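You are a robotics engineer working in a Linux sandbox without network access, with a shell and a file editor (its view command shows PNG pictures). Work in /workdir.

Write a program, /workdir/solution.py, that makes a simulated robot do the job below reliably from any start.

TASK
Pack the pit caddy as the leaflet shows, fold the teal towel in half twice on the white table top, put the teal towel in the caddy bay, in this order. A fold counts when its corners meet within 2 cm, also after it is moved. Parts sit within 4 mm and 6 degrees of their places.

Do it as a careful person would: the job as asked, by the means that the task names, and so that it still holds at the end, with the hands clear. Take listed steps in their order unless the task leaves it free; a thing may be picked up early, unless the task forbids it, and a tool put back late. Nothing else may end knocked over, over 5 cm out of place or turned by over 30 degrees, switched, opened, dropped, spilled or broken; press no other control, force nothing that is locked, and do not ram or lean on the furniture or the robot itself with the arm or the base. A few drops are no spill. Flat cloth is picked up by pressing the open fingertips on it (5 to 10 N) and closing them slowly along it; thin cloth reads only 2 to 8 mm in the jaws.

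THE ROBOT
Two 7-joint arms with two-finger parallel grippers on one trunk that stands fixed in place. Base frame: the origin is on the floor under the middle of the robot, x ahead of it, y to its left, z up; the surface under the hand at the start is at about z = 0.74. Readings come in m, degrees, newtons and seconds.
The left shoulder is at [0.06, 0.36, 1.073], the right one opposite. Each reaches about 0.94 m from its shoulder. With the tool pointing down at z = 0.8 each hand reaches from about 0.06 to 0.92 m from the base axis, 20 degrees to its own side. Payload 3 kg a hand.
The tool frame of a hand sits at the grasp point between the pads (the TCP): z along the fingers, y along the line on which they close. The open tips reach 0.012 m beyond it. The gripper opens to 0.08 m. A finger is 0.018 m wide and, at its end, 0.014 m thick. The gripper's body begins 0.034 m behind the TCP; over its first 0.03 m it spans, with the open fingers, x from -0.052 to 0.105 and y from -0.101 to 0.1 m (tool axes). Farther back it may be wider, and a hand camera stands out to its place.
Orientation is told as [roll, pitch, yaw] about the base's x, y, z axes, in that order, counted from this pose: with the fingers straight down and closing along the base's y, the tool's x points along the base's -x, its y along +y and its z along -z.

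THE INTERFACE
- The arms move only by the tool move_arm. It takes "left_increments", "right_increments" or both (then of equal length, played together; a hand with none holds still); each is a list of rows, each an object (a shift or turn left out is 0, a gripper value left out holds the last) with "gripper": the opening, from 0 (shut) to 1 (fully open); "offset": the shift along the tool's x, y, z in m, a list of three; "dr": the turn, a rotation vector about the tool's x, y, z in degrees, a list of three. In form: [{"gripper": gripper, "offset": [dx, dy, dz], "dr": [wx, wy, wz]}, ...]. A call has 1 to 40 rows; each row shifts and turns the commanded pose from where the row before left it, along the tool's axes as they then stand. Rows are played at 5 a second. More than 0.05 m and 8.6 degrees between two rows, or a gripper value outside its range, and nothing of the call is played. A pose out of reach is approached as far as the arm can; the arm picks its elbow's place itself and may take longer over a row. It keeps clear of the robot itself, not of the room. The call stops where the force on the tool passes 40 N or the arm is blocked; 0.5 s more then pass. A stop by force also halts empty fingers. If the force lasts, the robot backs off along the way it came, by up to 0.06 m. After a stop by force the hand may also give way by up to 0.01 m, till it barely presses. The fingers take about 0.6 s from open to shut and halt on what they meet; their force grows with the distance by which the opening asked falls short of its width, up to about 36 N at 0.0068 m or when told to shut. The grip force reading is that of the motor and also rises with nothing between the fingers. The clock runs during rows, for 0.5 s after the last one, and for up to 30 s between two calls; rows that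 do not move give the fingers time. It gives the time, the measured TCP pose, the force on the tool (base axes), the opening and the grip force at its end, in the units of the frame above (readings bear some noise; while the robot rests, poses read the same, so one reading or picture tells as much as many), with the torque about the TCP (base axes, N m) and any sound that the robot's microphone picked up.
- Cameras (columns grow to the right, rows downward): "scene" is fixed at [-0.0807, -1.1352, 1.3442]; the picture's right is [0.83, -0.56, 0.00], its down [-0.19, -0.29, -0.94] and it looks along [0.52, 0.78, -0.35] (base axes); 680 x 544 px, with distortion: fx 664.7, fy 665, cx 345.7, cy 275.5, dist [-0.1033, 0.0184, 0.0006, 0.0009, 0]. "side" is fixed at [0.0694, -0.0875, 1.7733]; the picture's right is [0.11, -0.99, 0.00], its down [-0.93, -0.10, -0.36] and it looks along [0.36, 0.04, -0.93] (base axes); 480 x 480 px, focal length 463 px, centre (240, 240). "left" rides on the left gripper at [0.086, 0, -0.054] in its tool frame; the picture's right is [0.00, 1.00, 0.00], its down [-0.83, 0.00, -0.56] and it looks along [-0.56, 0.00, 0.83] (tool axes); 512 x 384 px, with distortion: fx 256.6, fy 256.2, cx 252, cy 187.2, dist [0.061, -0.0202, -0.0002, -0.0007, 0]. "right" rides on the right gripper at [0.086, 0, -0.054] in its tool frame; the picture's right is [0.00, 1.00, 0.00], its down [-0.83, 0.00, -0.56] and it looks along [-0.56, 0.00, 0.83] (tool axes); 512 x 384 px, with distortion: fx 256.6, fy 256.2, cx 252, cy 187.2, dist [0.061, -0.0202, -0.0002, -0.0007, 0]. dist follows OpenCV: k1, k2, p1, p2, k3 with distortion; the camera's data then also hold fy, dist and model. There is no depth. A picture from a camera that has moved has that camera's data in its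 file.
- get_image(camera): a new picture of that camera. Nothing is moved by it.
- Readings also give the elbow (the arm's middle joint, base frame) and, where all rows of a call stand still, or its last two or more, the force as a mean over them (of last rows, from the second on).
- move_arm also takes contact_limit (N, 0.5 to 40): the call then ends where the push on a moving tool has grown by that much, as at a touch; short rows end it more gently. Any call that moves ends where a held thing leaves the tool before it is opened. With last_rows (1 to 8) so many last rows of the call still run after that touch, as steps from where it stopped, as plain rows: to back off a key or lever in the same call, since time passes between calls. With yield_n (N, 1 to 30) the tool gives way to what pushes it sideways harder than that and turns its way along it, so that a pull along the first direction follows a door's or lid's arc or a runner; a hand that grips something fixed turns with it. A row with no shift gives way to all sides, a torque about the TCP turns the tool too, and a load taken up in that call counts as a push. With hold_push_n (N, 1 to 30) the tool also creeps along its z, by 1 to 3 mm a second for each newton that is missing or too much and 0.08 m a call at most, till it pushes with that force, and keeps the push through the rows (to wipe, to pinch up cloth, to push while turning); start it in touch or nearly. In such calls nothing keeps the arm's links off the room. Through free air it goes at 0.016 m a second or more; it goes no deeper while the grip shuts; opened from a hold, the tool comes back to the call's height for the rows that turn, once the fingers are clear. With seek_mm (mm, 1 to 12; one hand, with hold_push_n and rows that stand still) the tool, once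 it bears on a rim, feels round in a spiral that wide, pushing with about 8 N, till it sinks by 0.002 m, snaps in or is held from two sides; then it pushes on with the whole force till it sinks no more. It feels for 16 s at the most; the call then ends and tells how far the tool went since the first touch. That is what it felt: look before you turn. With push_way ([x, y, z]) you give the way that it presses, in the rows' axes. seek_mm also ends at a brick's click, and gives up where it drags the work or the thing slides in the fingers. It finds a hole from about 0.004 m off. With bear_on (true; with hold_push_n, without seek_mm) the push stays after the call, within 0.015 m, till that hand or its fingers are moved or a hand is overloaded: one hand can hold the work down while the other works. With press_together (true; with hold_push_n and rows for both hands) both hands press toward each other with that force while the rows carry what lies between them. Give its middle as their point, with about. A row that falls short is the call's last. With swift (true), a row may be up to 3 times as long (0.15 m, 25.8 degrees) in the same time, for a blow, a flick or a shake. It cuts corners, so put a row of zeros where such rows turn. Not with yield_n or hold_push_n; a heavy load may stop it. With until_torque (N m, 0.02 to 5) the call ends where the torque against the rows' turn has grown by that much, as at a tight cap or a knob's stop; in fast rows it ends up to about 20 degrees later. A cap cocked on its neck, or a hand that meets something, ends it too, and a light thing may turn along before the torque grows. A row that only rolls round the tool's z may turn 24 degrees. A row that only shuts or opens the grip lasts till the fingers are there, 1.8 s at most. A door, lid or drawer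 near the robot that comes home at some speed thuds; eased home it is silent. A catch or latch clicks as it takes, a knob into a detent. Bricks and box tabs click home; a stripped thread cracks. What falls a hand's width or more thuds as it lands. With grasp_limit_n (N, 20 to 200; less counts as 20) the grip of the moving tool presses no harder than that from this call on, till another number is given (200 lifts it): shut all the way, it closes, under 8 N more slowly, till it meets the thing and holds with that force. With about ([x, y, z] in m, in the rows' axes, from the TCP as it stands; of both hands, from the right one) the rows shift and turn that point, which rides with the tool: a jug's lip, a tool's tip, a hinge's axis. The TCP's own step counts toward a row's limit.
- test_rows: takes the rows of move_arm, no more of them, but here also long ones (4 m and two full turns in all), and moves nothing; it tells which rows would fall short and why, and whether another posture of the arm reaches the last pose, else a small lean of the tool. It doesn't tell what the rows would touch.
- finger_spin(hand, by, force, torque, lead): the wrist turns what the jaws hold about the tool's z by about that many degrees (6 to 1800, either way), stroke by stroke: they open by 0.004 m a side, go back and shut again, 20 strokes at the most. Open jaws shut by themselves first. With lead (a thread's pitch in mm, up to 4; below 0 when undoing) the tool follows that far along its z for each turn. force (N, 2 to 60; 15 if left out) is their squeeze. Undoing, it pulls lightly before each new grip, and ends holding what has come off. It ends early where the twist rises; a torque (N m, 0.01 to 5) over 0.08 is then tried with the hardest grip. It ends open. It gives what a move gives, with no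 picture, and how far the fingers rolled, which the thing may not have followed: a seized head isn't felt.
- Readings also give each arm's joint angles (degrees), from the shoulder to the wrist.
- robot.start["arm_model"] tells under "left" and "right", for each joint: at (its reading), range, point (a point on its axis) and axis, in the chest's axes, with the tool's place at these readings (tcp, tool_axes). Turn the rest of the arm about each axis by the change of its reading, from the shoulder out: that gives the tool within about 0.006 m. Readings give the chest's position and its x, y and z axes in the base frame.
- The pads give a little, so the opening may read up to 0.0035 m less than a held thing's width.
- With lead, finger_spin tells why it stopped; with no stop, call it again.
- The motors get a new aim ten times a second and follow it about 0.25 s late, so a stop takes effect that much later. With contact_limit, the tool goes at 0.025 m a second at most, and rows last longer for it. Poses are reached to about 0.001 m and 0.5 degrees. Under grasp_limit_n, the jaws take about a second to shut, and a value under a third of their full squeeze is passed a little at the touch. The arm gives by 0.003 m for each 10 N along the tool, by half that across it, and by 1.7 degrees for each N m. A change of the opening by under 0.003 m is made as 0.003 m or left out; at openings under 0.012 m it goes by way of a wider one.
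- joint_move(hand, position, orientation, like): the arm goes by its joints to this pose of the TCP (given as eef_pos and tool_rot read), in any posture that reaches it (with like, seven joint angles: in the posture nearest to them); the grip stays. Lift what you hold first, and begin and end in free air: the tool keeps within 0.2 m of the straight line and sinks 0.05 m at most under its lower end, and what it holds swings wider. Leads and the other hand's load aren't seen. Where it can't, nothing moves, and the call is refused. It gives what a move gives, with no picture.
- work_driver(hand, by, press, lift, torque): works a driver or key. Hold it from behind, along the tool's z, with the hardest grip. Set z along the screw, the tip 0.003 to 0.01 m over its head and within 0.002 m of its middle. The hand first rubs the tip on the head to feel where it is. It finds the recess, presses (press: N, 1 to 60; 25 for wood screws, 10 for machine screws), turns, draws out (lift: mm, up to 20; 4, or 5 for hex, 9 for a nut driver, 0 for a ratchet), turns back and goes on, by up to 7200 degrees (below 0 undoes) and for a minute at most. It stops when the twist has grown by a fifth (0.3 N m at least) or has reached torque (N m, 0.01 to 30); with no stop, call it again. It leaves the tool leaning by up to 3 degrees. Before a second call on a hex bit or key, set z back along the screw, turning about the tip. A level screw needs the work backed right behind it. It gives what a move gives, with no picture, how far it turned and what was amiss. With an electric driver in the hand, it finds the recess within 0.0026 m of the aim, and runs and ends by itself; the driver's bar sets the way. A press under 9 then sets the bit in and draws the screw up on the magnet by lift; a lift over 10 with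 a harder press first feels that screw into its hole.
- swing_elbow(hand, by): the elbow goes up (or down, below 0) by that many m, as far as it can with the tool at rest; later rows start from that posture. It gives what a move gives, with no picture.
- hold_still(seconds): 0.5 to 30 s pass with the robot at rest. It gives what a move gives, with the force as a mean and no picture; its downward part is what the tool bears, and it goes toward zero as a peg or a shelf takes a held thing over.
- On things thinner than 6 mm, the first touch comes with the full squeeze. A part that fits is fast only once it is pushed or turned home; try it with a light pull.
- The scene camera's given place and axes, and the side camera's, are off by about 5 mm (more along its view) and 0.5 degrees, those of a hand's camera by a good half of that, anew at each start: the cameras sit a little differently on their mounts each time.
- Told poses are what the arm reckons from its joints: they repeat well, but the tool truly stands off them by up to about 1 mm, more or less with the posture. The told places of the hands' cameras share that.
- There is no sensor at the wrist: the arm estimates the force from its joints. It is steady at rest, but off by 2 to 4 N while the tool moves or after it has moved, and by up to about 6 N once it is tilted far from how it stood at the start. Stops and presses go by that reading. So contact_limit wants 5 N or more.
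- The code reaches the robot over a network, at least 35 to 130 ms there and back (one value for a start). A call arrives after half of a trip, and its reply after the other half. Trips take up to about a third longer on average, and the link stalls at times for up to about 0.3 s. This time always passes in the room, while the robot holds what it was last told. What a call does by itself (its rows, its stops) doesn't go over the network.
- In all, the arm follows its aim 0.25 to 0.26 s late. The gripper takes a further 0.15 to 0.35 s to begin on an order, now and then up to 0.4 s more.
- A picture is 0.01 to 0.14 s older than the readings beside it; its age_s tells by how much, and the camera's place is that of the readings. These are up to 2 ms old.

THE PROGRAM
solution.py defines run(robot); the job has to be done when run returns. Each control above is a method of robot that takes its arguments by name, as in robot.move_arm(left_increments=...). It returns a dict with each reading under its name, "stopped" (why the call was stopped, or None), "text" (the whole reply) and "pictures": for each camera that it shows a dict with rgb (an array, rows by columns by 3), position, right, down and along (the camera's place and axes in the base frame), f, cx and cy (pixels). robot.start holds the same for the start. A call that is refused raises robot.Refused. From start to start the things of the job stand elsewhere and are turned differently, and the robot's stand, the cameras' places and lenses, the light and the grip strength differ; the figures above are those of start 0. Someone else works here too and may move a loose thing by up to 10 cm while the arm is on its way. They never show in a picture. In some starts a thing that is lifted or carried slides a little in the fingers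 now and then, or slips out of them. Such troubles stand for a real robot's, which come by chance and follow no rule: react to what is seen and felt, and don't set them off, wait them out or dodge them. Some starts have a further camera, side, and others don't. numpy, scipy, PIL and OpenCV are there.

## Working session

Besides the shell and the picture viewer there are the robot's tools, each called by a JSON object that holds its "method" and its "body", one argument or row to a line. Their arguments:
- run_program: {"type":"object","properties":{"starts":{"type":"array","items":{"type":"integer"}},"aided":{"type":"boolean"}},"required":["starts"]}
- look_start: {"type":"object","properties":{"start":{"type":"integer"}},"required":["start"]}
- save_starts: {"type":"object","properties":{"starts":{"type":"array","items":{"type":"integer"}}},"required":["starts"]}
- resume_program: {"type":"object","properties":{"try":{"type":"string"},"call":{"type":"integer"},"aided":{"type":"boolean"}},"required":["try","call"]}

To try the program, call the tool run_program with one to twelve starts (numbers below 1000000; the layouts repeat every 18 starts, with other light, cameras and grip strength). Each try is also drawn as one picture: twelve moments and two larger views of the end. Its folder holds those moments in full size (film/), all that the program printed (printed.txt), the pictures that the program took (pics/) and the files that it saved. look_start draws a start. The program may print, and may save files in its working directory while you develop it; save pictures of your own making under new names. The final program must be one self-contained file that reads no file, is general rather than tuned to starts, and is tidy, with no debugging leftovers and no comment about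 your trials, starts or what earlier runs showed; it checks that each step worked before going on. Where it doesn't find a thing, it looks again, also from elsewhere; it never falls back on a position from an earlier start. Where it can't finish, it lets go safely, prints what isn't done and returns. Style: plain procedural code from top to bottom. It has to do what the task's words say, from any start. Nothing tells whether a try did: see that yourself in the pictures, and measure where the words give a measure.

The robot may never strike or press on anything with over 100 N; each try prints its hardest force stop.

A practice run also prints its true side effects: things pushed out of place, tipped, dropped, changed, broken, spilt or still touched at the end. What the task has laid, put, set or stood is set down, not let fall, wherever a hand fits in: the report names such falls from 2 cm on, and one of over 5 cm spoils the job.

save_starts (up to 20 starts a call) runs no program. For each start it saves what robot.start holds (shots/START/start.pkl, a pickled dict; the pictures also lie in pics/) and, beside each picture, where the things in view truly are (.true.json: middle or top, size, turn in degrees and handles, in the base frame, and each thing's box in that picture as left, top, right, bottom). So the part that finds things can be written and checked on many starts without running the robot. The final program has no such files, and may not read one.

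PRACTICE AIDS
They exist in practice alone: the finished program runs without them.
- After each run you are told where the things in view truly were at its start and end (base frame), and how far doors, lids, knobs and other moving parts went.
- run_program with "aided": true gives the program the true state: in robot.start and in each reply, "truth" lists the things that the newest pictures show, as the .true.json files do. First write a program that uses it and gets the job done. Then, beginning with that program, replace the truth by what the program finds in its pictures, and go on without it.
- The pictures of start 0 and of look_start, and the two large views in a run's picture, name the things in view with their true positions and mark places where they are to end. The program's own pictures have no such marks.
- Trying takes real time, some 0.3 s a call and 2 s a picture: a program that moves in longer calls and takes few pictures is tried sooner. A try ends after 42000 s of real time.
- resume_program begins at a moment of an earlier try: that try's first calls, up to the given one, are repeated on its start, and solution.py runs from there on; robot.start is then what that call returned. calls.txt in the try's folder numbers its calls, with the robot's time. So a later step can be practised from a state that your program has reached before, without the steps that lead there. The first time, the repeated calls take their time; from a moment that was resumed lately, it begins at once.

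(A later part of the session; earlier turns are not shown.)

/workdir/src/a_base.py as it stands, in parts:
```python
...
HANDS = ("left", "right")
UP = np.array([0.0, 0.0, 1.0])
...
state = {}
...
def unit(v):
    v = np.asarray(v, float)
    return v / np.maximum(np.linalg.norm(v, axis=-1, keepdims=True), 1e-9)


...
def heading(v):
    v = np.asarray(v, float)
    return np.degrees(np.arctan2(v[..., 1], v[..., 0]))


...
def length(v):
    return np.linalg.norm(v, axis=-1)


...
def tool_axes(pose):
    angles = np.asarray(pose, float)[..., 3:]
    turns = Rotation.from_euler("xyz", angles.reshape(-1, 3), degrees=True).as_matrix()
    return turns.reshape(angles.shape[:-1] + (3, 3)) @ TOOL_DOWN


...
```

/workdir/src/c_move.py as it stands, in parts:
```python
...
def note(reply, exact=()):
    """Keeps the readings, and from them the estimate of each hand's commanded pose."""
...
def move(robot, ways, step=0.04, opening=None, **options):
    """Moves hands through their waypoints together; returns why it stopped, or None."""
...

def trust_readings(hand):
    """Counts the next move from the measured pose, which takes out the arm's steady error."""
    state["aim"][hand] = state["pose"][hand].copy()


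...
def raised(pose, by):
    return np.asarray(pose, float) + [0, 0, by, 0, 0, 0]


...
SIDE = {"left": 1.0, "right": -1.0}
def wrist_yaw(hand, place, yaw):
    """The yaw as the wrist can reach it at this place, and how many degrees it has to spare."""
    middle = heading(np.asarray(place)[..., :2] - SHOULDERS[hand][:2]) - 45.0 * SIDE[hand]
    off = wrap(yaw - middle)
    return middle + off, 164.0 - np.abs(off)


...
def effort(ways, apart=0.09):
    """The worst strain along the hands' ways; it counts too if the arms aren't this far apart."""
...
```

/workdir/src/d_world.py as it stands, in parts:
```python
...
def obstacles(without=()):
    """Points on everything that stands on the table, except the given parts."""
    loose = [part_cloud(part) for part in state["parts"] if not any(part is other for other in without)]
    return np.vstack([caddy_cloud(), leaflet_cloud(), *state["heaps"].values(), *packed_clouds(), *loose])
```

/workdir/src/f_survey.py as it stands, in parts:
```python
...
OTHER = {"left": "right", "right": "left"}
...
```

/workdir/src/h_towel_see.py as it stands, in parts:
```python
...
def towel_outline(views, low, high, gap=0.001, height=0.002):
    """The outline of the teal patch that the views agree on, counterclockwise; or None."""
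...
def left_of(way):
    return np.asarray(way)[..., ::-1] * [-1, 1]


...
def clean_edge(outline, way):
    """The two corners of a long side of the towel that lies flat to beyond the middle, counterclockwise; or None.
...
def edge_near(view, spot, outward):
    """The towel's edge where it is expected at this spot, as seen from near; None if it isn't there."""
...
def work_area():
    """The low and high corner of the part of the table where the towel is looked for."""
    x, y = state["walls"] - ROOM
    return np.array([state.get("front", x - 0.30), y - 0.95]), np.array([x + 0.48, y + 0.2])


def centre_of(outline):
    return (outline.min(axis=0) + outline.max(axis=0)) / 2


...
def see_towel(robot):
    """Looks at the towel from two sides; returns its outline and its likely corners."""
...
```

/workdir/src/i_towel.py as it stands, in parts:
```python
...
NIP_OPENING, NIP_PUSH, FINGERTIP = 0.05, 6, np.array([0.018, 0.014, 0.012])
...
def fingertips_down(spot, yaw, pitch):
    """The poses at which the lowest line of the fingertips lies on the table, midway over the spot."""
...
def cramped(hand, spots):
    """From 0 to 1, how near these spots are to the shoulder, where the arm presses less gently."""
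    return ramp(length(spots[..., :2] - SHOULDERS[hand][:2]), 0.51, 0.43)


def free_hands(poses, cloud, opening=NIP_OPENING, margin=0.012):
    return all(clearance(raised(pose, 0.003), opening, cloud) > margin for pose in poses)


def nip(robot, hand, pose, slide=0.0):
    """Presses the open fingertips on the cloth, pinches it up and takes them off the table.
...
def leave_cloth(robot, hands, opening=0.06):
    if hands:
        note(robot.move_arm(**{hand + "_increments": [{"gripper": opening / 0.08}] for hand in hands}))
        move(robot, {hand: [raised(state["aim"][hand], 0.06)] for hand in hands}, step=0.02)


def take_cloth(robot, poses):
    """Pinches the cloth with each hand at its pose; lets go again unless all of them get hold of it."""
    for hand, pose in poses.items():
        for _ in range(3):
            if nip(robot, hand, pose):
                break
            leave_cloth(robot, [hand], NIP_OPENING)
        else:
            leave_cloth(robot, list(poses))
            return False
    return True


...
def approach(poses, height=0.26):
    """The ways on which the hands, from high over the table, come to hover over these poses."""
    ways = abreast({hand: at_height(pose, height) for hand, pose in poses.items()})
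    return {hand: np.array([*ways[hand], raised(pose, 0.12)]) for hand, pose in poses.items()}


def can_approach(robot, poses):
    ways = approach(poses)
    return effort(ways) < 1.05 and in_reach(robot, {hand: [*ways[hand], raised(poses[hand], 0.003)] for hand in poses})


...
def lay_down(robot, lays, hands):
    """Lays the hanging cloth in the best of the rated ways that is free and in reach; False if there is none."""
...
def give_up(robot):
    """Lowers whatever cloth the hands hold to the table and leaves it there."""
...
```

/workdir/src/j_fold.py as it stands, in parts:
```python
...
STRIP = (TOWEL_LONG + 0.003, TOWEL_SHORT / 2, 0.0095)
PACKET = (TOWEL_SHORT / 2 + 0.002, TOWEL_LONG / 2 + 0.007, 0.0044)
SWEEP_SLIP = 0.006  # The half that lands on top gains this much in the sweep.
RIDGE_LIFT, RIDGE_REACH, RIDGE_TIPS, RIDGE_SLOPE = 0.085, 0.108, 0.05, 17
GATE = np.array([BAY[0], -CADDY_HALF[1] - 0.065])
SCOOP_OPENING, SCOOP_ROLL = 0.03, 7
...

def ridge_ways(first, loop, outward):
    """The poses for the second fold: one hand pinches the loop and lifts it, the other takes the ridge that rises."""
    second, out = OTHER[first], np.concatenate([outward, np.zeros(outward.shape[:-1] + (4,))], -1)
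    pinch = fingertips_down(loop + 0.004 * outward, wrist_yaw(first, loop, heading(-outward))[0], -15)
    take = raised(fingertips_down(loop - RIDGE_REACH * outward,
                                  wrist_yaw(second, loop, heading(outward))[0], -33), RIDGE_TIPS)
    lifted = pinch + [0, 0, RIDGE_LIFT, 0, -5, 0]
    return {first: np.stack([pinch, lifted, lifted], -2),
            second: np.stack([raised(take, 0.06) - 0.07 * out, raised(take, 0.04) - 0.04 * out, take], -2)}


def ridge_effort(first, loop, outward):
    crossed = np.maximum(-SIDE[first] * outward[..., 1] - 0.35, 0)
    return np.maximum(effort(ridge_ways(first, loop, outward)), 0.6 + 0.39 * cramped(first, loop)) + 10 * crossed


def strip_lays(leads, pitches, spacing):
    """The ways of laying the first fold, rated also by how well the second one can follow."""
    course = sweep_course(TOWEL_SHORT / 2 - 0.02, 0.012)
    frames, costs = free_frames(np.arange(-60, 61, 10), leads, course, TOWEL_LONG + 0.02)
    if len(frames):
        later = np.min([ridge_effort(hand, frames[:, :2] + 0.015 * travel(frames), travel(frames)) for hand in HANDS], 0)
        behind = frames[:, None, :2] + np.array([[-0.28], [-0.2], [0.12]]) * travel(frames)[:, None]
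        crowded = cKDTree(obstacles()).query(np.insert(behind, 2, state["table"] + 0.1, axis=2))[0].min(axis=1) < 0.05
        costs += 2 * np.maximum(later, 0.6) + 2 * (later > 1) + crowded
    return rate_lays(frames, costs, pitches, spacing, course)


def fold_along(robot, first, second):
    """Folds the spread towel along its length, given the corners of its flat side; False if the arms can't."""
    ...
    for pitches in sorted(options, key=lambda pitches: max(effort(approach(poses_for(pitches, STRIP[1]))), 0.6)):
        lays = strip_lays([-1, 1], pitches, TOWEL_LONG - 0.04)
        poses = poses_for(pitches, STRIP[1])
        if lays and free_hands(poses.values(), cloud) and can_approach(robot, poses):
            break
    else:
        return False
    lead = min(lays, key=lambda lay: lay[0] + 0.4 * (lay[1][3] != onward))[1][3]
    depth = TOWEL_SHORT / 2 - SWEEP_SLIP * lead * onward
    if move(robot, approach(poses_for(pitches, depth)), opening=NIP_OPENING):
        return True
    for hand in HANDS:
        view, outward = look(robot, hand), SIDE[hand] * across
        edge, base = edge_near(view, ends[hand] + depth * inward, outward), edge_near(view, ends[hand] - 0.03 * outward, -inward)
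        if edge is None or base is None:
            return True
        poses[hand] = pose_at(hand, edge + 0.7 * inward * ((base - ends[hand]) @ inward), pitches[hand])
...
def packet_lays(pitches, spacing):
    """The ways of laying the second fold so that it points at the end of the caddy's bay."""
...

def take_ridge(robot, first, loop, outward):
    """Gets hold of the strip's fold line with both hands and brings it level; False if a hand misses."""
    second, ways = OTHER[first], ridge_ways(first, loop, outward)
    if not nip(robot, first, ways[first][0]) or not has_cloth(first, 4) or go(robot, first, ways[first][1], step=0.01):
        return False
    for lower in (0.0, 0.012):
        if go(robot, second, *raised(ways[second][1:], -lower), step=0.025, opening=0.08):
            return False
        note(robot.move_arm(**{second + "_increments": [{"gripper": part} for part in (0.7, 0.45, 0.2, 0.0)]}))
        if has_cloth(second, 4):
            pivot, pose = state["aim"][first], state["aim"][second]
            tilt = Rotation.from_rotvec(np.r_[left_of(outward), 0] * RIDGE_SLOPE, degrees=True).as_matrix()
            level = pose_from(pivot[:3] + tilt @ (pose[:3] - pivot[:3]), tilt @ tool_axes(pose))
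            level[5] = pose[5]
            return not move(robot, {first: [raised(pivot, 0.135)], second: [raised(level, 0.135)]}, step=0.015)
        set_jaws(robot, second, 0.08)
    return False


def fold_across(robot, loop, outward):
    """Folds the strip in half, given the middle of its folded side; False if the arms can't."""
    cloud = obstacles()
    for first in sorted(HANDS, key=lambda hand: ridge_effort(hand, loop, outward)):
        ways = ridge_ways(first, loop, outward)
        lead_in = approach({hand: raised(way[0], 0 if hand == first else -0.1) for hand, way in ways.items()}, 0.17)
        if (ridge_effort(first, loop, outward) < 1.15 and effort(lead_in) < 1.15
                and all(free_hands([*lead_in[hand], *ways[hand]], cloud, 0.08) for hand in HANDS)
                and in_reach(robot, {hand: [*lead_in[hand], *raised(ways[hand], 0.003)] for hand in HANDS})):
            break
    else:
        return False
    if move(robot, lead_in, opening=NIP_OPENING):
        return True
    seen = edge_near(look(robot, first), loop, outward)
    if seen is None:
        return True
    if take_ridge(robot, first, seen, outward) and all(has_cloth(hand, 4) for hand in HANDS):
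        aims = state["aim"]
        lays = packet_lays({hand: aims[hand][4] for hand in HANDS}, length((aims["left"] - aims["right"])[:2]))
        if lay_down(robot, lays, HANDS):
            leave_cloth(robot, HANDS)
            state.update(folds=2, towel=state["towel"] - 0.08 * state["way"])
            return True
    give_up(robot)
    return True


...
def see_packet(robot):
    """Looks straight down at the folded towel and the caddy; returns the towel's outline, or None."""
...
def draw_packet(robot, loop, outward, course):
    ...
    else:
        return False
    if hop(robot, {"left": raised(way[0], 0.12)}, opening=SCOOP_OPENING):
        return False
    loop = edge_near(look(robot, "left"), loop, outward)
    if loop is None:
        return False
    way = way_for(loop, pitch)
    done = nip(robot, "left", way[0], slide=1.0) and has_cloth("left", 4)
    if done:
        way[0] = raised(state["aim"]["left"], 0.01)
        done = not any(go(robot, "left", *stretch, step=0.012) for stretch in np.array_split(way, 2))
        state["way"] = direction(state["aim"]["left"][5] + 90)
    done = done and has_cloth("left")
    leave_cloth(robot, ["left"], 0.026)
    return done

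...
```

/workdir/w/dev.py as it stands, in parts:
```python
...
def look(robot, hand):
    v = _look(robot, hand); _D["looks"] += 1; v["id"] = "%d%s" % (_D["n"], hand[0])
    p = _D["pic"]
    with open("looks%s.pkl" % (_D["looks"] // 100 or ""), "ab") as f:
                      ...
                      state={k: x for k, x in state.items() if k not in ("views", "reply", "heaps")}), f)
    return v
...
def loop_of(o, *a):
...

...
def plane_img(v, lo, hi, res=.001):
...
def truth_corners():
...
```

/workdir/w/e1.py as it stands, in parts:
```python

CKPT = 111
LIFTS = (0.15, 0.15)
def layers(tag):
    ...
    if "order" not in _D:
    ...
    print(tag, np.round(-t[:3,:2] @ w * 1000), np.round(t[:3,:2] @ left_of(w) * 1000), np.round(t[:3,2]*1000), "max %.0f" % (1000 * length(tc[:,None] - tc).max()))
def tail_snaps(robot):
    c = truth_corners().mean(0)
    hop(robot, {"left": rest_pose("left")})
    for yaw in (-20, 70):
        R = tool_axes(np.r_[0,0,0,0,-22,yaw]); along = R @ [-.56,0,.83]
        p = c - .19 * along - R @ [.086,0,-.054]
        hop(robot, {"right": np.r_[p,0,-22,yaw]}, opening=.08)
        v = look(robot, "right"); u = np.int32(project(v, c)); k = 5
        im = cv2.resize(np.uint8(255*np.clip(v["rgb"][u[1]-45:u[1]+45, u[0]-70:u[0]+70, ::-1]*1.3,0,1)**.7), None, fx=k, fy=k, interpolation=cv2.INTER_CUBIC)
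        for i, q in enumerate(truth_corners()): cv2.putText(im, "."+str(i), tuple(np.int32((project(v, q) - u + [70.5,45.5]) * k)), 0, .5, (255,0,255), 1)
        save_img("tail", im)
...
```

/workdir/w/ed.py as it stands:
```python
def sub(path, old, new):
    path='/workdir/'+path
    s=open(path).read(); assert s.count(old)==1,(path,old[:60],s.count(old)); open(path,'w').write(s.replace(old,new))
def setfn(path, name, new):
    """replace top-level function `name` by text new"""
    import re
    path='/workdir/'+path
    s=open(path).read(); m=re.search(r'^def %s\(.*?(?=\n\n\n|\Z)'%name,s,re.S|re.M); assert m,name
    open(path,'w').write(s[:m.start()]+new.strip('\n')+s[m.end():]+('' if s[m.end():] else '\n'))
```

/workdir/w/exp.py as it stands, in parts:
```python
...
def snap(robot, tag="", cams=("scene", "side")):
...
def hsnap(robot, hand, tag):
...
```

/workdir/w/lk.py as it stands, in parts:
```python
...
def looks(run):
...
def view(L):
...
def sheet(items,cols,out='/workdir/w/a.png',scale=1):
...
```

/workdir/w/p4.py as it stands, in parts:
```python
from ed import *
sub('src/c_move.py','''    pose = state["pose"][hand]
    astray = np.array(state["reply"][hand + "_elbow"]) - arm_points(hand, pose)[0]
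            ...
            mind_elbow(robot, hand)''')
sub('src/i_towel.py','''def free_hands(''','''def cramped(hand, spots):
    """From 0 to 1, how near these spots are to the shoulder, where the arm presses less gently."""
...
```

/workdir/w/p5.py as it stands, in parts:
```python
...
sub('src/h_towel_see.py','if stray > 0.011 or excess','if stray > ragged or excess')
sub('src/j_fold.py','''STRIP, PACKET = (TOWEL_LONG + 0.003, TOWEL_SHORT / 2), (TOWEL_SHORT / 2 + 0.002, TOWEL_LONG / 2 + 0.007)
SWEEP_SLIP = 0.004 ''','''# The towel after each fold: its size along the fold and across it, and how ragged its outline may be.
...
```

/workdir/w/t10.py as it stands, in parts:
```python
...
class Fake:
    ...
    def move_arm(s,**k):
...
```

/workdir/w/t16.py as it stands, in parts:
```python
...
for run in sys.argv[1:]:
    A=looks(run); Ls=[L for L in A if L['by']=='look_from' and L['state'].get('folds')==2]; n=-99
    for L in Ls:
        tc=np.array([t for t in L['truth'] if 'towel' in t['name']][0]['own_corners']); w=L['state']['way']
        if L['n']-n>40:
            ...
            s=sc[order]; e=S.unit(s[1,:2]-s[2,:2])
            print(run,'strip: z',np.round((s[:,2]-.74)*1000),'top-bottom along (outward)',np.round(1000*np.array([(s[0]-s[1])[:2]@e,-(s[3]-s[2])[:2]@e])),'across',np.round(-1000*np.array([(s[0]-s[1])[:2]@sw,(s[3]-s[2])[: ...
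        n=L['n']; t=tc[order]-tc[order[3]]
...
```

```bash
cd /workdir && cat w/picks.py | head -30; python3 w/picks.py 064_start{22,23,33,34} | cut -c1-900
```

```text
import sys,re,numpy as np
for run in sys.argv[1:]:
    txt=open('/workdir/runs/%s/log.txt'%run).read()
    if 'PACKED' in txt: txt=txt[txt.index('PACKED'):]
    print('==',run); cur=''
    for l in txt.splitlines():
        m=re.match(r'\s*(\d+)\s+([\d.]+)\s+(.*)',l)
        if not m: continue
        n,t,r=m.groups()
        if r.startswith('TRUE'):
            tc=np.array(re.search(r'\[(.*?)\]',r).group(1).split(),float).reshape(4,3)
            d=np.array(re.findall(r'\[(.*?)\]',r)[1].split(),float)
            if 'lay' in cur: print(cur,'=> sides',(d[:4]*100).round().astype(int))
            cur='%4s'%n
        elif r.startswith('nip') and 'True' in r and 'FOLD' not in cur:
            h=r.split()[1]; p=np.array(re.search(r'\[(.*?)\]',r).group(1).split(),float); w=re.search(h+r':([\d.e-]+)',r[r.index('->'):]).group(1)
            dd=np.linalg.norm(tc[:,:2]-p[:2],axis=1); o=dd.argsort(); cur+=' %s:c%d@%.0f(%.0f) w%.1f'%(h[0],o[0],dd[o[0]]*100,dd[o[1]]*100,float(w)*1000)
        elif r.startswith('> fold'): cur+=' FOLD'
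        elif r.startswith('pull_taut'): cur+=' taut%s'%r.split('->')[1].split()[0][:5]
        elif r.startswith('lay_down') and 'True' in r: cur+=' lay '+re.search(r'\[(.*?)\]',r).group(1)
== 064_start22
 337 r:c2@5(12) w2.6 lay -0.2588  0.9659 => sides [11 29 13 20]
 370 l:c2@6(10) w2.2 r:c1@5(7) w9.9 taut0.264 lay -0.6691 -0.7431 => sides [17 26 16 31]
 404 l:c3@4(12) w2.2 r:c0@3(14) w3.2 taut0.325 lay 0.809  0.5878 => sides [22 39 24 36]
 435 l:c2@5(19) w2.6 r:c1@5(18) w2.6 taut0.352 lay -0.9781 -0.2079 => sides [22 39 23 39]
 464 FOLD taut0.376 lay -0.9848  0.1736 => sides [ 1 39  1 39]
 492 FOLD lay 0.1725 0.985  => sides [1 0 3 2]
 527 l:c3@17(19) w2.2 r:c2@8(8) w2.2 taut0.164 lay -0.809  -0.5878 => sides [ 8 13 18 30]
 557 l:c3@3(18) w2.6 r:c0@5(11) w5.4 taut0.337 lay -0.809  -0.5878 => sides [ 7 37 19 38]
 585 l:c2@5(15) w2.6 r:c1@4(5) w2.2 taut0.342 lay 0.9781 0.2079 => sides [19 38 22 39]
 614 FOLD taut0.367 lay -0.809  -0.5878 => sides [21 40 26 38]
 642 FOLD taut0.36 lay -1. -0. => sides [ 2 40  2 39]
 670 l:c2@5(5) w2.2 r:c0@3(5) w2.6 taut0.382 lay  0.2588 -0.9659 => sides [14 34  8 27]
 713 l:c3@3(7) w1.9 r:c1@2(12) w3.2 taut0.412 lay -0.9781 -0.2079 => sides [17 38 20 38]
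 744 l:c2@5(15) w2.6 r:c0@5(15) w1.9 taut0.242 lay 0.809  0.5878 => sides [22 22 17 34]
 777 l:c3@3(15) w2.6 r:c0@4(19) w3.2 taut0.305 lay 0.809  0.5878 => sides [21 38 19 32]
 804 l:c2@5(14) w2.6 r:c1@3(19) w2.6 taut0.349 lay -0.809  -0.5878 => sides [24 37 22 38]
 832 FOLD taut0.365 lay -1. -0. => sides [ 1 39  1 39]
 861 FOLD lay -0.0002  1.     => sides [1 1 1 1]
 895 l:c3@17(17) w3.8 r:c3@4(4) w2.6 taut0.155 lay 0.809  0.5878 => sides [ 3 21  7 19]
 923 l:c2@6(6) w2.2 r:c0@5(5) w3.2 taut0.298 lay 0.809  0.5878 => sides [ 1 28  6 33]
 958 l:c3@2(4) w2.6 r:c1@1(1) w7.0 taut0.309 lay 0.809  0.5878 => sides [ 8 26 12 36]
== 064_start23
 470 r:c1@3(6) w8.4 lay  0.2588 -0.9659 => sides [14 16 15 16]
 503 r:c1@10(12) w3.5 lay  0.2588 -0.9659 => sides [21 10 15  6]
 539 l:c0@6(7) w2.4 r:c1@3(13) w3.5 taut0.222 lay -0.6691 -0.7431 => sides [18  5 25 21]
 574 l:c0@5(12) w2.8 r:c1@12(15) w3.8 taut0.278 lay 0.809  0.5878 => sides [25 16 25 26]
 602 l:c0@2(9) w2.8 r:c3@5(15) w3.2 taut0.322 lay -0.7071 -0.7071 => sides [22 20 23 20]
 640 l:c2@4(16) w3.8 r:c1@4(5) w3.2 taut0.216 lay 0.809  0.5878 => sides [10 29 21 21]
 675 l:c3@5(18) w3.2 r:c0@3(7) w2.8 taut0.252 lay -0.809  -0.5878 => sides [15 36 25 28]
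 704 l:c2@4(22) w2.8 r:c1@5(11) w2.8 taut0.354 lay 0.6691 0.7431 => sides [25 37 27 38]
 732 FOLD taut0.362 lay 0.5   0.866 => sides [ 1 39  2 39]
 777 l:c3@4(5) w3.2 r:c0@5(5) w2.8 taut0.367 lay -1. -0. => sides [23 39 23 38]
 806 FOLD taut0.374 lay -0.9848  0.1736 => sides [ 0 39  1 39]
 865 r:c1@13(13) w4.2 lay  0.2588 -0.9659 => sides [ 2 32  4 27]
 898 l:c3@5(9) w3.5 r:c1@2(4) w8.8 taut0.272 lay -0.809  -0.5878 => sides [ 6 35  3 29]
 935 l:c3@2(4) w3.8 lay -0.7071 -0.7071 => sides [ 3 36  3 31]
 963 l:c0@2(3) w5.9 r:c3@0(3) w2.4 taut0.338 lay -0.809  -0.5878 => sides [ 1 38 26 34]
 993 l:c0@8(9) w3.2 r:c3@5(21) w2.8 taut0.364 lay 0.6691 0.7431 => sides [ 2 32 20 37]
1023 l:c1@3(3) w2.1 r:c2@5(16) w2.4 taut0.351 lay -0.809  -0.5878 => sides [28 38 26 39]
1054 FOLD taut0.363 lay -1. -0. => sides [ 1 39  1 39]
== 064_start33
 419 r:c3@5(12) w1.8 lay -0.  1. => sides [ 9 33 10 36]
 452 l:c2@4(12) w2.2 r:c1@6(10) w2.2 taut0.339 lay 1. 0. => sides [22 29 20 36]
 487 l:c3@2(20) w2.2 r:c0@5(17) w1.8 taut0.366 lay -0.  1. => sides [22 22 13 33]
 524 l:c0@2(24) w2.1 r:c3@3(10) w4.5 taut0.349 lay 0.809  0.5878 => sides [21 28  6 32]
 554 l:c0@2(21) w9.9 r:c1@5(19) w10.2 taut0.203 lay -1. -0. => sides [24 34 26 33]
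 583 l:c1@3(21) w5.1 r:c2@5(21) w2.6 taut0.320 lay -0.9135 -0.4067 => sides [26 33 25 39]
 612 FOLD taut0.367 lay -0.9848  0.1736 => sides [ 1 39  2 39]
 639 l:c0@10(11) w2.2 r:c3@7(8) w13.6 taut0.338 lay -0. -1. => sides [10 22  9 17]
 681 l:c2@2(7) w3.2 r:c0@4(10) w2.7 taut0.363 lay 0.809  0.5878 => sides [16 38 14 33]
 716 l:c2@5(13) w1.6 r:c1@5(12) w2.6 taut0.401 lay -1. -0. => sides [19 39  8 31]
 745 l:c2@3(5) w3.5 r:c0@5(15) w2.9 taut0.370 lay 0.809  0.5878 => sides [24 39 26 37]
 778 l:c2@5(20) w2.6 r:c1@5(19) w2.6 taut0.354 lay -1. -0. => sides [18 38 13 17]
 807 l:c2@5(16) w3.8 r:c1@3(19) w3.2 taut0.360 lay 0.809  0.5878 => sides [10 37 16 21]
 841 l:c2@3(13) w3.2 r:c0@3(7) w2.6 taut0.381 lay -0.9135 -0.4067 => sides [ 8 34 14 27]
 869 l:c2@4(13) w3.2 r:c1@1(8) w3.5 taut0.370 lay 0.809  0.5878 => sides [ 5 38 12 30]
 897 l:c2@3(12) w2.9 r:c1@3(7) w4.6 taut0.365 lay 0.809  0.5878 => sides [ 6 36 11 30]
 927 l:c2@5(11) w3.0 r:c0@2(3) w2.9 taut0.432 lay -1. -0. => sides [16 30 14 31]
 958 l:c2@2(12) w2.9 lay 0.866 0.5   => sides [ 6 31 13 24]
 984 l:c3@5(16) w4.6 r:c1@3(3) w3.5 taut0.200 lay 0.9135 0.4067 => sides [19 29 25 16]
1014 l:c2@5(20) w3.8 r:c0@2(15) w3.4 taut0.432 lay -1. -0. => sides [17 37 22 34]
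1043 l:c3@4(18) w2.7 r:c0@3(16) w5.0 taut0.387 lay 0.866 0.5   => sides [ 9 17 21 30]
== 064_start34
 352 r:c0@2(11) w3.5 lay -0.2588  0.9659 => sides [ 8 32  6 29]
 386 l:c1@1(7) w4.7 r:c2@3(8) w3.1 taut0.320 lay -1. -0. => sides [ 6 35 11 35]
 413 l:c0@1(5) w2.7 r:c3@5(7) w2.3 taut0.331 lay 0.9135 0.4067 => sides [20 36 23 37]
 441 l:c1@4(20) w3.1 r:c2@4(19) w2.3 taut0.320 lay -1. -0. => sides [27 38 22 39]
 469 FOLD taut0.379 lay -0.9848  0.1736 => sides [ 3 39  5 39]
 502 l:c0@5(7) w2.7 r:c2@4(5) w2.3 taut0.363 lay 1. 0. => sides [ 4 35 16 38]
 532 l:c1@2(5) w2.3 r:c2@2(14) w2.3 taut0.376 lay -1. -0. => sides [19 38 16 37]
 569 l:c1@5(14) w2.3 r:c3@5(16) w2.3 taut0.387 lay 1. 0. => sides [15 33 21 34]
 603 l:c0@5(10) w2.3 r:c2@5(16) w2.3 taut0.409 lay -1. -0. => sides [22 37 20 34]
 637 l:c0@4(18) w3.5 r:c1@5(19) w2.3 taut0.160 lay 1. 0. => sides [19 38 26 31]
 668 l:c3@5(23) w2.3 r:c2@5(24) w2.3 taut0.203 lay -1. -0. => sides [26 32 24 35]
 696 l:c0@4(22) w2.3 r:c1@5(25) w2.7 taut0.182 lay 1. 0. => sides [18 32 26 36]
 724 l:c1@4(17) w2.0 r:c2@5(22) w2.3 taut0.255 lay 1. 0. => sides [19 28 20 36]
 754 l:c0@5(16) w2.7 r:c3@5(16) w3.9 taut0.355 lay -1. -0. => sides [20 38 22 34]
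 781 FOLD taut0.381 lay -1. -0. => sides [ 3 38  3 37]
 826 l:c1@0(2) w2.3 r:c3@3(5) w2.3 taut0.441 lay 1. 0. => sides [16 33 18 29]
 860 l:c1@3(15) w2.3 r:c2@4(16) w2.7 taut0.269 lay -1. -0. => sides [28 31 14 34]
 891 l:c0@5(23) w2.3 r:c3@2(15) w2.7 taut0.305 lay 0.9781 0.2079 => sides [23 39 21 33]
 917 l:c1@5(19) w2.3 r:c2@3(19) w2.0 taut0.374 lay -0.9781 -0.2079 => sides [21 37 26 38]
 944 l:c0@5(16) w2.3 r:c3@5(22) w2.7 taut0.358 lay 1. 0. => sides [20 38 21 39]
```

```bash
cd /workdir/w && cat > t18.py <<'E'
from lk import *
import re
items=[]
for run in sys.argv[1:]:
    A=looks(run); Ls=[L for L in A if L['by']=='look_from' and L['state'].get('folds')==2]; n=-99
    for L in Ls:
        if L['n']-n>40:
            S.state.update(L['state']); v=view(L); tc=np.array([t for t in L['truth'] if 'towel' in t['name']][0]['own_corners']); w=L['state']['way']
            o=S.towel_outline([v],*S.work_area(),height=.004); m=S.centre_of(o); res=.00085
            lo,hi=m-[.105,.13],m+[.105,.13]; im=S.plane_img(v,lo,hi,res); im=np.uint8(np.clip(im*1.5,0,255))
            order=np.argsort(tc[:,2])
            for k,p in enumerate(tc): 
                q=(int((hi[1]-p[1])/res),int((hi[0]-p[0])/res)); cv2.circle(im,q,2,[(0,0,255),(0,160,255),(255,0,0),(255,0,255)][k],-1)
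            cv2.putText(im,'%s/%d g%.0f z%s'%(run[9:],L['n'],1000*S.length(tc[:,None]-tc).max(),np.round((tc[:,2]-.74)*1000).astype(int)),(3,12),0,.42,(0,0,0),1)
            items.append(('',im[:246,:305]))
        n=L['n']
sheet(items,5)
E
python3 t18.py 064_start{7,21,22,24,26,27,28,32}; python3 t16.py 064_start{7,21,22,24,26,27,28,32} | sed 's/  */ /g; s/top-bottom along (outward)/al/'
```

```text
064_start7 strip: z [16. 1. 1. 5.] al [-6. 1.] across [1. 3.] len [390. 395.]
 [-22. 3. 3.] [-10. 4. 2.] z [1. 1. 2. 7.]
064_start21 strip: z [7. 3. 1. 3.] al [ 6. -9.] across [-17. 8.] len [391. 394.]
 [-1. 18. 19.] [ 3. 16. 11.] z [1. 1. 1. 7.]
064_start21 strip: z [7. 1. 1. 1.] al [-3. -3.] across [-1. 8.] len [390. 396.]
 [-11. -1. 7.] [3. 7. 6.] z [1. 1. 1. 1.]
064_start22 strip: z [1. 1. 1. 1.] al [-10. 6.] across [8. 4.] len [391. 394.]
 [-21. 6. 7.] [ 2. 10. 9.] z [1. 1. 2. 3.]
064_start22 strip: z [10. 1. 1. 1.] al [-7. 8.] across [ -3. -10.] len [390. 389.]
 [-8. -2. 4.] [2. 4. 6.] z [1. 1. 1. 1.]
064_start24 strip: z [2. 1. 6. 7.] al [-2. -3.] across [1. 4.] len [389. 393.]
 [-11. 8. 7.] [-11. -19. -3.] z [1. 1. 8. 8.]
064_start26 strip: z [12. 9. 1. 15.] al [ 4. -2.] across [ 5. -0.] len [393. 392.]
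 [-3. 9. 7.] [ -5. -17. 3.] z [ 2. 1. 1. 21.]
064_start26 strip: z [2. 2. 1. 9.] al [-8. -4.] across [ 5. -26.] len [383. 394.]
 [18. 25. 14.] [23. 20. 16.] z [1. 1. 1. 1.]
064_start27 strip: z [18. 2. 1. 3.] al [-6. -1.] across [-2. 8.] len [387. 394.]
 [ 1. 21. 21.] [15. 22. 14.] z [1. 1. 2. 5.]
064_start27 strip: z [11. 1. 1. 1.] al [-0. -4.] across [5. 2.] len [389. 393.]
 [-7. 7. 4.] [ 7. 13. 2.] z [1. 1. 1. 2.]
064_start27 strip: z [15. 1. 1. 1.] al [-5. -1.] across [2. 4.] len [387. 393.]
 [-13. -2. 2.] [ 0. 3. -0.] z [1. 1. 2. 4.]
 [-10. 1. 3.] [-3. 2. -1.] z [1. 1. 2. 4.]
 [-9. -1. -1.] [-6. -2. -3.] z [5. 5. 6. 8.]
064_start28 strip: z [14. 1. 13. 14.] al [-10. 4.] across [ 2. 16.] len [381. 386.]
 [-41. -9. -3.] [8. 2. 2.] z [ 1. 1. 10. 13.]
 [-41. -7. -3.] [ 0. -2. 2.] z [ 1. 1. 11. 14.]
 [-30. -8. -6.] [-1. -5. -1.] z [ 5. 5. 17. 21.]
064_start32 strip: z [2. 1. 1. 1.] al [-2. -1.] across [2. 5.] len [391. 394.]
 [ 2. 13. 7.] [-11. -15. -0.] z [1. 1. 1. 2.]
064_start32 strip: z [5. 4. 1. 3.] al [ 8. -14.] across [-5. -0.] len [389. 395.]
 [ 1. 10. 11.] [ -4. -12. -1.] z [1. 1. 1. 3.]
```

View /workdir/w/a.png

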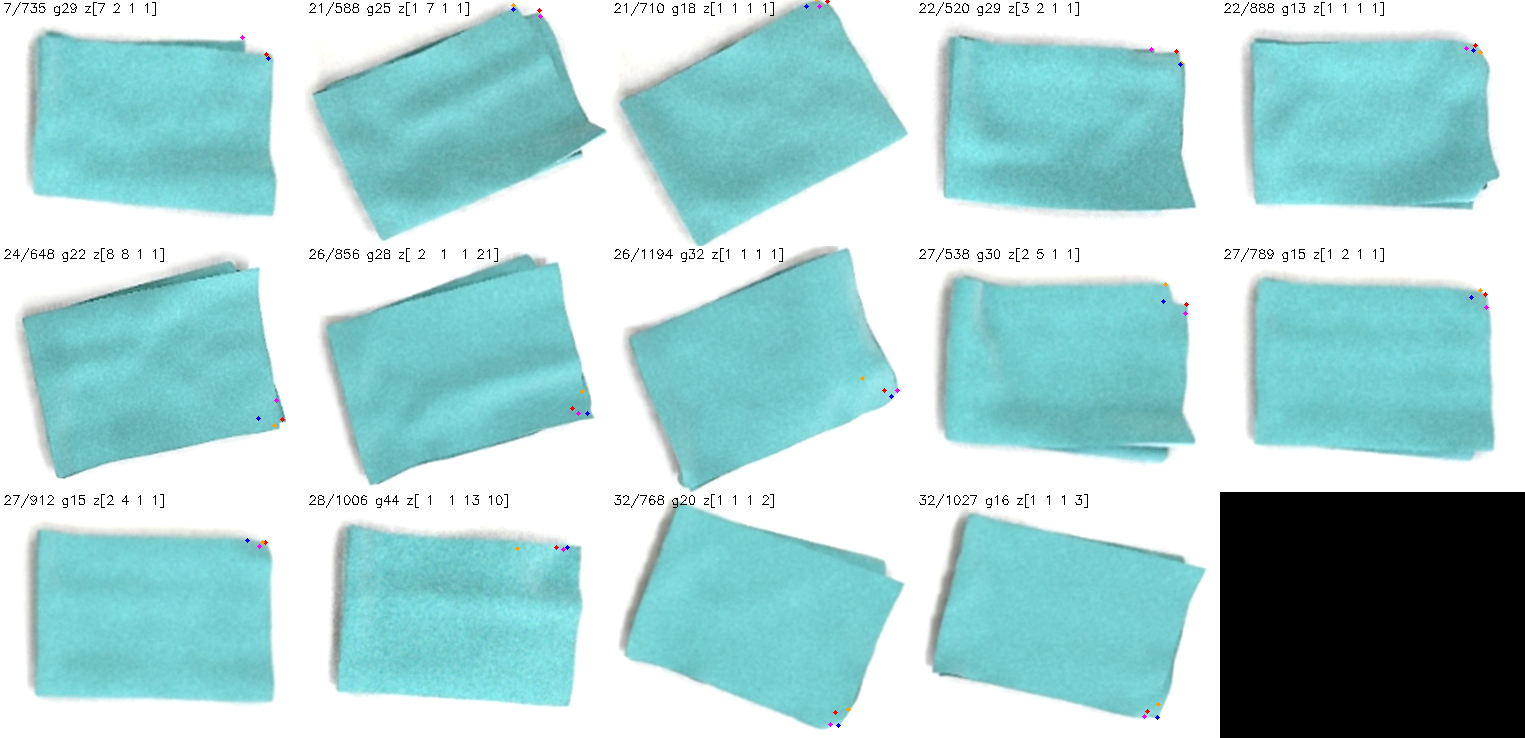

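```bash
cd /workdir/w && cp -r ../src src_bak_064
cat > ck.py <<'E'
from lk import *
run,n,i=sys.argv[1],int(sys.argv[2]),int(sys.argv[3])
L=[L for L in looks(run) if L['n']<=n][-1]; s=pickle.load(open('/workdir/runs/%s/state.pkl'%run,'rb')); s.update(L['state']); s['_id']=i; s['_way']=L['state']['way']; s['_folds']=L['state']['folds']
pickle.dump(s,open('/workdir/ckpt/%d.pkl'%i,'wb')); print(L['n'],L['by'],s['_way'],s['towel'])
E
python3 ck.py 064_start27 484 127
cat > p6.py <<'E'
from ed import *
setfn('src/i_towel.py','nip','''def nip(robot, poses, slide=0.0):
    """Presses the open fingertips on the cloth, pinches it up and takes them off the table.

    Hands that do so together must lean alike. With a slide of 1 the finger on the tool's -y side
    stays put and the other one goes the whole way.
    """
    def rise(by):
        move(robot, {hand: [raised(state["aim"][hand], by)] for hand in poses})

    move(robot, {hand: [raised(pose, 0.03)] for hand, pose in poses.items()}, step=0.03)
    trust_readings(*poses)
    if move(robot, {hand: [raised(pose, 0.005)] for hand, pose in poses.items()}, contact_limit=8) == "out of reach":
        return False
    width, down = state["width"][min(poses)], -UP @ tool_axes(poses[min(poses)])
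    count = int(np.ceil(width / 0.005 - 0.1))
    rows = [{"gripper": float(opening / 0.08), "offset": [0, -slide * width / count / 2, 0]}
            for opening in np.linspace(width, 0, count + 1)[1:]]
    reply = robot.move_arm(**{hand + "_increments": [{}] * 3 + rows + [{}] for hand in poses},
                           hold_push_n=NIP_PUSH - slide, push_way=down.tolist(), grasp_limit_n=200)
    note(reply, exact=poses)
    if reply["stopped"]:
        rise(0.002)
        note(robot.move_arm(**{hand + "_increments": [{"gripper": 0.0}] for hand in poses}))
    rise(0.006)
    return all(map(has_cloth, poses))
''')
setfn('src/c_move.py','trust_readings','''def trust_readings(*hands):
    """Counts the next move from the measured pose, which takes out the arm's steady error."""
    for hand in hands:
        state["aim"][hand] = state["pose"][hand].copy()
''')
sub('src/i_towel.py','if nip(robot, hand, pose):','if nip(robot, {hand: pose}):')
sub('src/j_fold.py','nip(robot, "left", way[0], slide=1.0)','nip(robot, {"left": way[0]}, slide=1.0)')
sub('src/j_fold.py','RIDGE_LIFT, RIDGE_REACH, RIDGE_TIPS, RIDGE_SLOPE = 0.085, 0.108, 0.05, 17\n','MARGIN = 0.008  # The lower half is left this much wider, so that it can be pinched for the second fold.\nLOOP_OFF, MARGIN_OFF = 0.004, 0.0\n')
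sub('src/j_fold.py','SWEEP_SLIP = 0.006 ','SWEEP_SLIP = 0.007 ')
sub('src/j_fold.py','TOWEL_SHORT / 2 - SWEEP_SLIP * lead * onward','TOWEL_SHORT / 2 - (SWEEP_SLIP + MARGIN / 2) * lead * onward')
setfn('src/j_fold.py','ridge_ways','''def strip_nips(first, loop, hem):
    """The poses for the second fold: the first hand pinches the strip's folded side, the other one its hem."""
    outward, second = unit(loop - hem), OTHER[first]
    return {first: fingertips_down(loop + LOOP_OFF * outward, wrist_yaw(first, loop, heading(-outward))[0], -15),
            second: fingertips_down(hem - MARGIN_OFF * outward, wrist_yaw(second, hem, heading(outward))[0], -15)}
''')
setfn('src/j_fold.py','ridge_effort','''def strip_effort(first, loop, outward):
    poses = strip_nips(first, loop, loop - STRIP[1] * outward)
    load = effort({hand: np.stack([pose, raised(pose, 0.2)], -2) for hand, pose in poses.items()})
    crossed = np.maximum(-SIDE[first] * outward[..., 1] - 0.35, 0)
    return np.maximum(load, 0.6 + 0.19 * sum(cramped(hand, poses[hand]) for hand in HANDS)) + 10 * crossed
''')
sub('src/j_fold.py','later = np.min([ridge_effort(','later = np.min([strip_effort(')
setfn('src/j_fold.py','take_ridge','')
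setfn('src/j_fold.py','fold_across','''def fold_across(robot, loop, outward):
    """Folds the strip in half, given the middle of its folded side; False if the arms can't."""
    cloud, hem = obstacles(), loop - STRIP[1] * outward
    for first in sorted(HANDS, key=lambda hand: strip_effort(hand, loop, outward)):
        poses = strip_nips(first, loop, hem)
        if strip_effort(first, loop, outward) < 1.15 and free_hands(poses.values(), cloud) and can_approach(robot, poses, 0.17):
            break
    else:
        return False
    if move(robot, approach(poses, 0.17), opening=NIP_OPENING):
        return True
    loop, hem = edge_near(look(robot, first), loop, outward), edge_near(look(robot, OTHER[first]), hem, -outward)
    if loop is None or hem is None:
        return True
    if nip(robot, strip_nips(first, loop, hem)) and lift(robot, HANDS, 0.22):
        spacing = length((state["aim"]["left"] - state["aim"]["right"])[:2])
        if lay_down(robot, packet_lays(dict.fromkeys(HANDS, -15), spacing), HANDS):
            leave_cloth(robot, HANDS)
            state.update(folds=2, towel=state["towel"] - 0.08 * state["way"])
            return True
    give_up(robot)
    return True
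''')
sub('src/i_towel.py','''def can_approach(robot, poses):
    ways = approach(poses)
    return effort(ways) < 1.05''','''def can_approach(robot, poses, height=0.26):
    ways = approach(poses, height)
    return effort(ways) < 1.15''')
E
python3 p6.py; python3 - <<'E'
s=open('e1.py').read()
s=s[:s.index('def tail_snaps')].replace('CKPT = 111','CKPT = 127')+'''
def strip_info():
    tc = truth_corners(); w = state["way"]; print("strip back", np.round(-(tc[:,:2]-tc[0,:2]) @ w * 1000), "along", np.round((tc[:,:2]-tc[:,:2].mean(0)) @ left_of(w) * 1000), "z", np.round((tc[:,2]-.74)*1000))
_lf = lift
def lift(robot, hands, h):
    if h == .22:
        print("widths", state["width"]); [hsnap(robot, x, "nip") for x in HANDS]
    r = _lf(robot, hands, h)
    if h == .22: [hsnap(robot, x, "up") for x in HANDS]; snap(robot, "hang", ("scene",))
    return r
def experiment(robot):
    state.update(way=state["_way"], folds=state["_folds"])
    o, _ = see_towel(robot); fold_along(robot, *clean_edge(o, state["way"]))
    o, _ = see_towel(robot); strip_info(); fold_across(robot, *loop_of(o, state["way"], *STRIP[:2], .02))
    o = see_packet(robot); layers("packet"); loop_of(o, state["way"], *PACKET)
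'''
open('e1.py','w').write(s)
E
cd ..; ./build.sh w/dev.py w/exp.py w/e1.py | tail -3
```

```text
484 see_towel [-0.9781 -0.2079] [ 0.5031 -0.0585]
undefined set() shadow {('fill_seat', 'lift'), ('finger_mask', 'block'), ('straight_run', 'run'), ('project', 'flat'), ('seat_goal', 'lift'), ('likeness', 'product'), ('add', 'shift'), ('sight_lines', 'flat')}
unused ['on_level'] long lines 11
2369 solution.py
```

{"method": "resume_program", "body": {
  "try": "064_start27",
  "call": 484,
  "aided": true
}}

```text
start 27: the program ran to its end; ended at 801 s after 56 calls; force stops 0; side effects: none; picture: runs/065_start27/film.png
truly, at the start (base frame, m): white dish wheel middle [0.271, 0.147, 0.752], turned -86.0 degrees; white dish wheel middle [0.394, 0.13, 0.752], turned -109.0 degrees; white dish wheel middle [0.595, 0.062, 0.752], turned -1.0 degrees; white dish wheel middle [0.485, 0.068, 0.752], turned -14.0 degrees; red oil bottle middle [0.324, 0.05, 0.784], turned 107.0 degrees; yellow oil bottle middle [0.343, -0.082, 0.784], turned -135.0 degrees; green oil bottle middle [0.599, 0.227, 0.784], turned -31.0 degrees; purple oil bottle middle [0.398, 0.052, 0.784], turned -70.0 degrees; short race pack middle [0.519, -0.044, 0.788], turned -52.0 degrees; short race pack middle [0.424, -0.026, 0.788], turned -128.0 degrees; teal towel middle [0.687, -0.143, 0.761], its own corners [[0.659, -0.113, 0.741], [0.605, -0.196, 0.743], [0.79, -0.18, 0.741], [0.752, -0.027, 0.754]], 25% lying open; white table top top [0.55, -0.1, 0.74], turned -90.0 degrees; caddy bay top [0.358, 0.33, 0.744], turned -90.0 degrees; pit caddy middle [0.41, 0.33, 0.799], turned -90.0 degrees; leaflet middle [0.736, 0.327, 0.873], turned -90.0 degrees
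truly, at the end (base frame, m): white dish wheel middle [0.503, 0.417, 0.806], turned -85.0 degrees; white dish wheel middle [0.503, 0.418, 0.831], turned 103.0 degrees; white dish wheel middle [0.503, 0.418, 0.781], turned 159.0 degrees; white dish wheel middle [0.503, 0.418, 0.756], turned -143.0 degrees; red oil bottle middle [0.477, 0.358, 0.788], turned 37.0 degrees; yellow oil bottle middle [0.529, 0.358, 0.788], turned 171.0 degrees; green oil bottle middle [0.478, 0.228, 0.788], turned -1.0 degrees; purple oil bottle middle [0.529, 0.228, 0.788], turned -104.0 degrees; short race pack middle [0.503, 0.272, 0.792], turned -90.0 degrees; short race pack middle [0.503, 0.314, 0.792], turned -90.0 degrees; teal towel middle [0.543, -0.065, 0.743], its own corners [[0.67, -0.229, 0.741], [0.67, -0.22, 0.743], [0.521, 0.14, 0.747], [0.517, 0.133, 0.741]], 51% lying open; white table top top [0.55, -0.1, 0.74], turned -90.0 degrees; caddy bay top [0.357, 0.33, 0.744], turned -90.0 degrees; yellow club t-shirt middle [0.425, -0.458, 0.776], its own corners (two of the hem, then the upper outer ends) [[0.346, -0.458, 0.742], [0.417, -0.447, 0.742], [0.472, -0.55, 0.741], [0.37, -0.375, 0.741]], the middle of its top edge [0.506, -0.47, 0.745], 19% lying open; leaflet middle [0.736, 0.327, 0.873], turned -90.0 degrees
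strip back [  0.   3. -14. -20.] along [ 200.  191. -198. -193.] z [1. 3. 7. 1.]
ked_state(r); experiment(r)
                      ~~~~~~~~~~^^^
  File "solution.py", line 2369, in experiment
    o = see_packet(robot); layers("packet"); loop_of(o, state["way"], *PACKET)
                           ~~~~~~^^^^^^^^^^
  File "solution.py", line 2351, in layers
    order = [0,1,2,3] if tc[:2,2].sum() < tc[2:,2].sum() else [2,3,0,1]; a = -(tc[:,:2] @ w)
                                                                               ~~~~~~~~~^~~
ValueError: matmul: Input operand 1 does not have enough dimensions (has 0, gufunc core with signature (n?,k),(k,m?)->(n?,m?) requires 1)
```

```bash
cd /workdir && grep -v -E "SWING|in_reach" runs/065_start27/log.txt | head -32 | cut -c1-330; ls runs/065_start27
```

```text
   6  734.1 TRUE [ 0.409 -0.288  0.741  0.631 -0.246  0.741  0.549  0.126  0.757  0.344  0.099  0.741] [0.226 0.381 0.207 0.392 0.437 0.449]
   6  734.1 clean_edge -> [[ 0.6296 -0.2456], [0.5522 0.1345]] 
   6  734.1 > fold_along  [ 0.6296 -0.2456] [0.5522 0.1345]
   9  737.5  edge_near view9l [0.4282 0.1093] [-0.1994  0.9799] -> [0.4278 0.1113] 
   9  737.5  edge_near view9l [0.5582 0.1051] [0.9799 0.1994] -> [0.5577 0.105 ] 
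  10  737.5  edge_near view10r [ 0.5056 -0.2709] [ 0.1994 -0.9799] -> [ 0.5062 -0.2738] 
  10  737.5  edge_near view10r [ 0.6236 -0.2162] [0.9799 0.1994] -> [ 0.6231 -0.2163] 
  12  739.0   move None [] [l, [0.4278 0.1052 0.7585], [-1.4 -1.1  0.6], 0.0501]
  13  740.6   move None [] [l, [0.4282 0.1049 0.7555], [-0.4 -3.7  6.5], 0.0022, [ 0.1  -0.02  0.01], [  0.1  11.9 -78.4]]
  14  745.4  nip  {left:[  0.4286   0.1056   0.7536   0.      12.     -78.4995]} -> True {left:0.0022,right:0.0501} 
  16  746.5   move None [] [r, [ 0.5029 -0.2573  0.7596], [-1.1  1.1  0.7], 0.0501]
  17  748.1   move None [] [r, [ 0.5025 -0.2583  0.7557], [-2.   0.4  1.6], 0.0025, [ 0.03 -0.12  0.03], [  0.  -14.8 101.3]]
  18  752.8  nip  {right:[  0.5023  -0.2566   0.7539   0.     -15.     101.5005]} -> True {left:0.0022,right:0.0025} 
  20  755.4   STOP stopped in row 3 (right hand): touch; the commanded pose now lies on the row's line, as far along as the tool got [] [l, [0.4264 0.1136 0.9252], [ 0.6 -2.6 -1.1], 0.0022] [r, [ 0.504  -0.2648  0.9245], [-2.1  4.4  0.6], 0.0025]
  21  757.8  pull_taut  0.389 -> 0.3796 
  25  766.7  lay_down -> True [-0.9397 -0.342 ] [  0.43   0.1    0.77  -0.05  12.   -70.1 ] [  0.56  -0.26   0.77   0.05 -15.05 109.95] 
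  27  769.9 fold_along -> True 
  33  775.9 TRUE [ 0.67  -0.229  0.741  0.67  -0.22   0.743  0.521  0.14   0.747  0.517  0.133  0.741] [0.009 0.39  0.01  0.393 0.398 0.385]
  33  775.9 RECT [394. 134. 390. 132.] 12.9 -> [[ 0.4781 -0.089 ], [-0.9392 -0.3433]]
  33  775.9 > fold_across  [ 0.4781 -0.089 ] [-0.9392 -0.3433]
  39  782.8  edge_near view39r [ 0.4781 -0.089 ] [-0.9392 -0.3433] -> [ 0.4776 -0.0892] 
  40  782.8  edge_near view40l [ 0.6072 -0.0418] [0.9392 0.3433] -> [ 0.6082 -0.0415] 
  43  785.2   TEXT left hand out of reach, approached as far as the arm can: row 1 (row 1: joint 1, 2 at its end (1 is at the shoulder); short by 0.013 m and 0.0 degrees)
  43  785.2   move None [] [l, [ 0.6027 -0.0431  0.7719], [0.3 1.2 0.2], 0.0496] [r, [ 0.4794 -0.0881  0.7583], [-1.3  0.9  1.2], 0.0501]
  43  786.8  nip  {right:[  0.4791  -0.0887   0.7539   0.     -15.      20.0789],left:[   0.6029   -0.0434    0.7539    0.      -15.     -159.9211]} -> False {left:0.0496,right:0.0501} 
  43  786.8  > give_up 
  43  786.8  give_up -> None 
  43  786.8 fold_across -> True 
  44  786.8 TEXT left hand out of reach, approached as far as the arm can: row 10 (row 10: joint 1 at its end (1 is at the shoulder); short by 0.015 m and 0.0 degrees)
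  47  792.6 TEXT left hand out of reach, approached as far as the arm can: row 1 (row 1: joint 1 at its end (1 is at the shoulder); short by 0.008 m and 0.0 degrees)
  50  795.1 TEXT left hand out of reach, approached as far as the arm can: row 1 (row 1: joint 1 at its end (1 is at the shoulder); short by 0.008 m and 0.0 degrees)
  54  798.5 TEXT left hand out of reach, approached as far as the arm can: row 1 (row 1: joint 1 at its end (1 is at the shoulder); short by 0.028 m and 0.0 degrees)
calls.txt
film
film.png
log.txt
looks.pkl
pics
printed.txt
s01_see.png
s02_see.png
s03_see.png
solution.py
state.pkl
```

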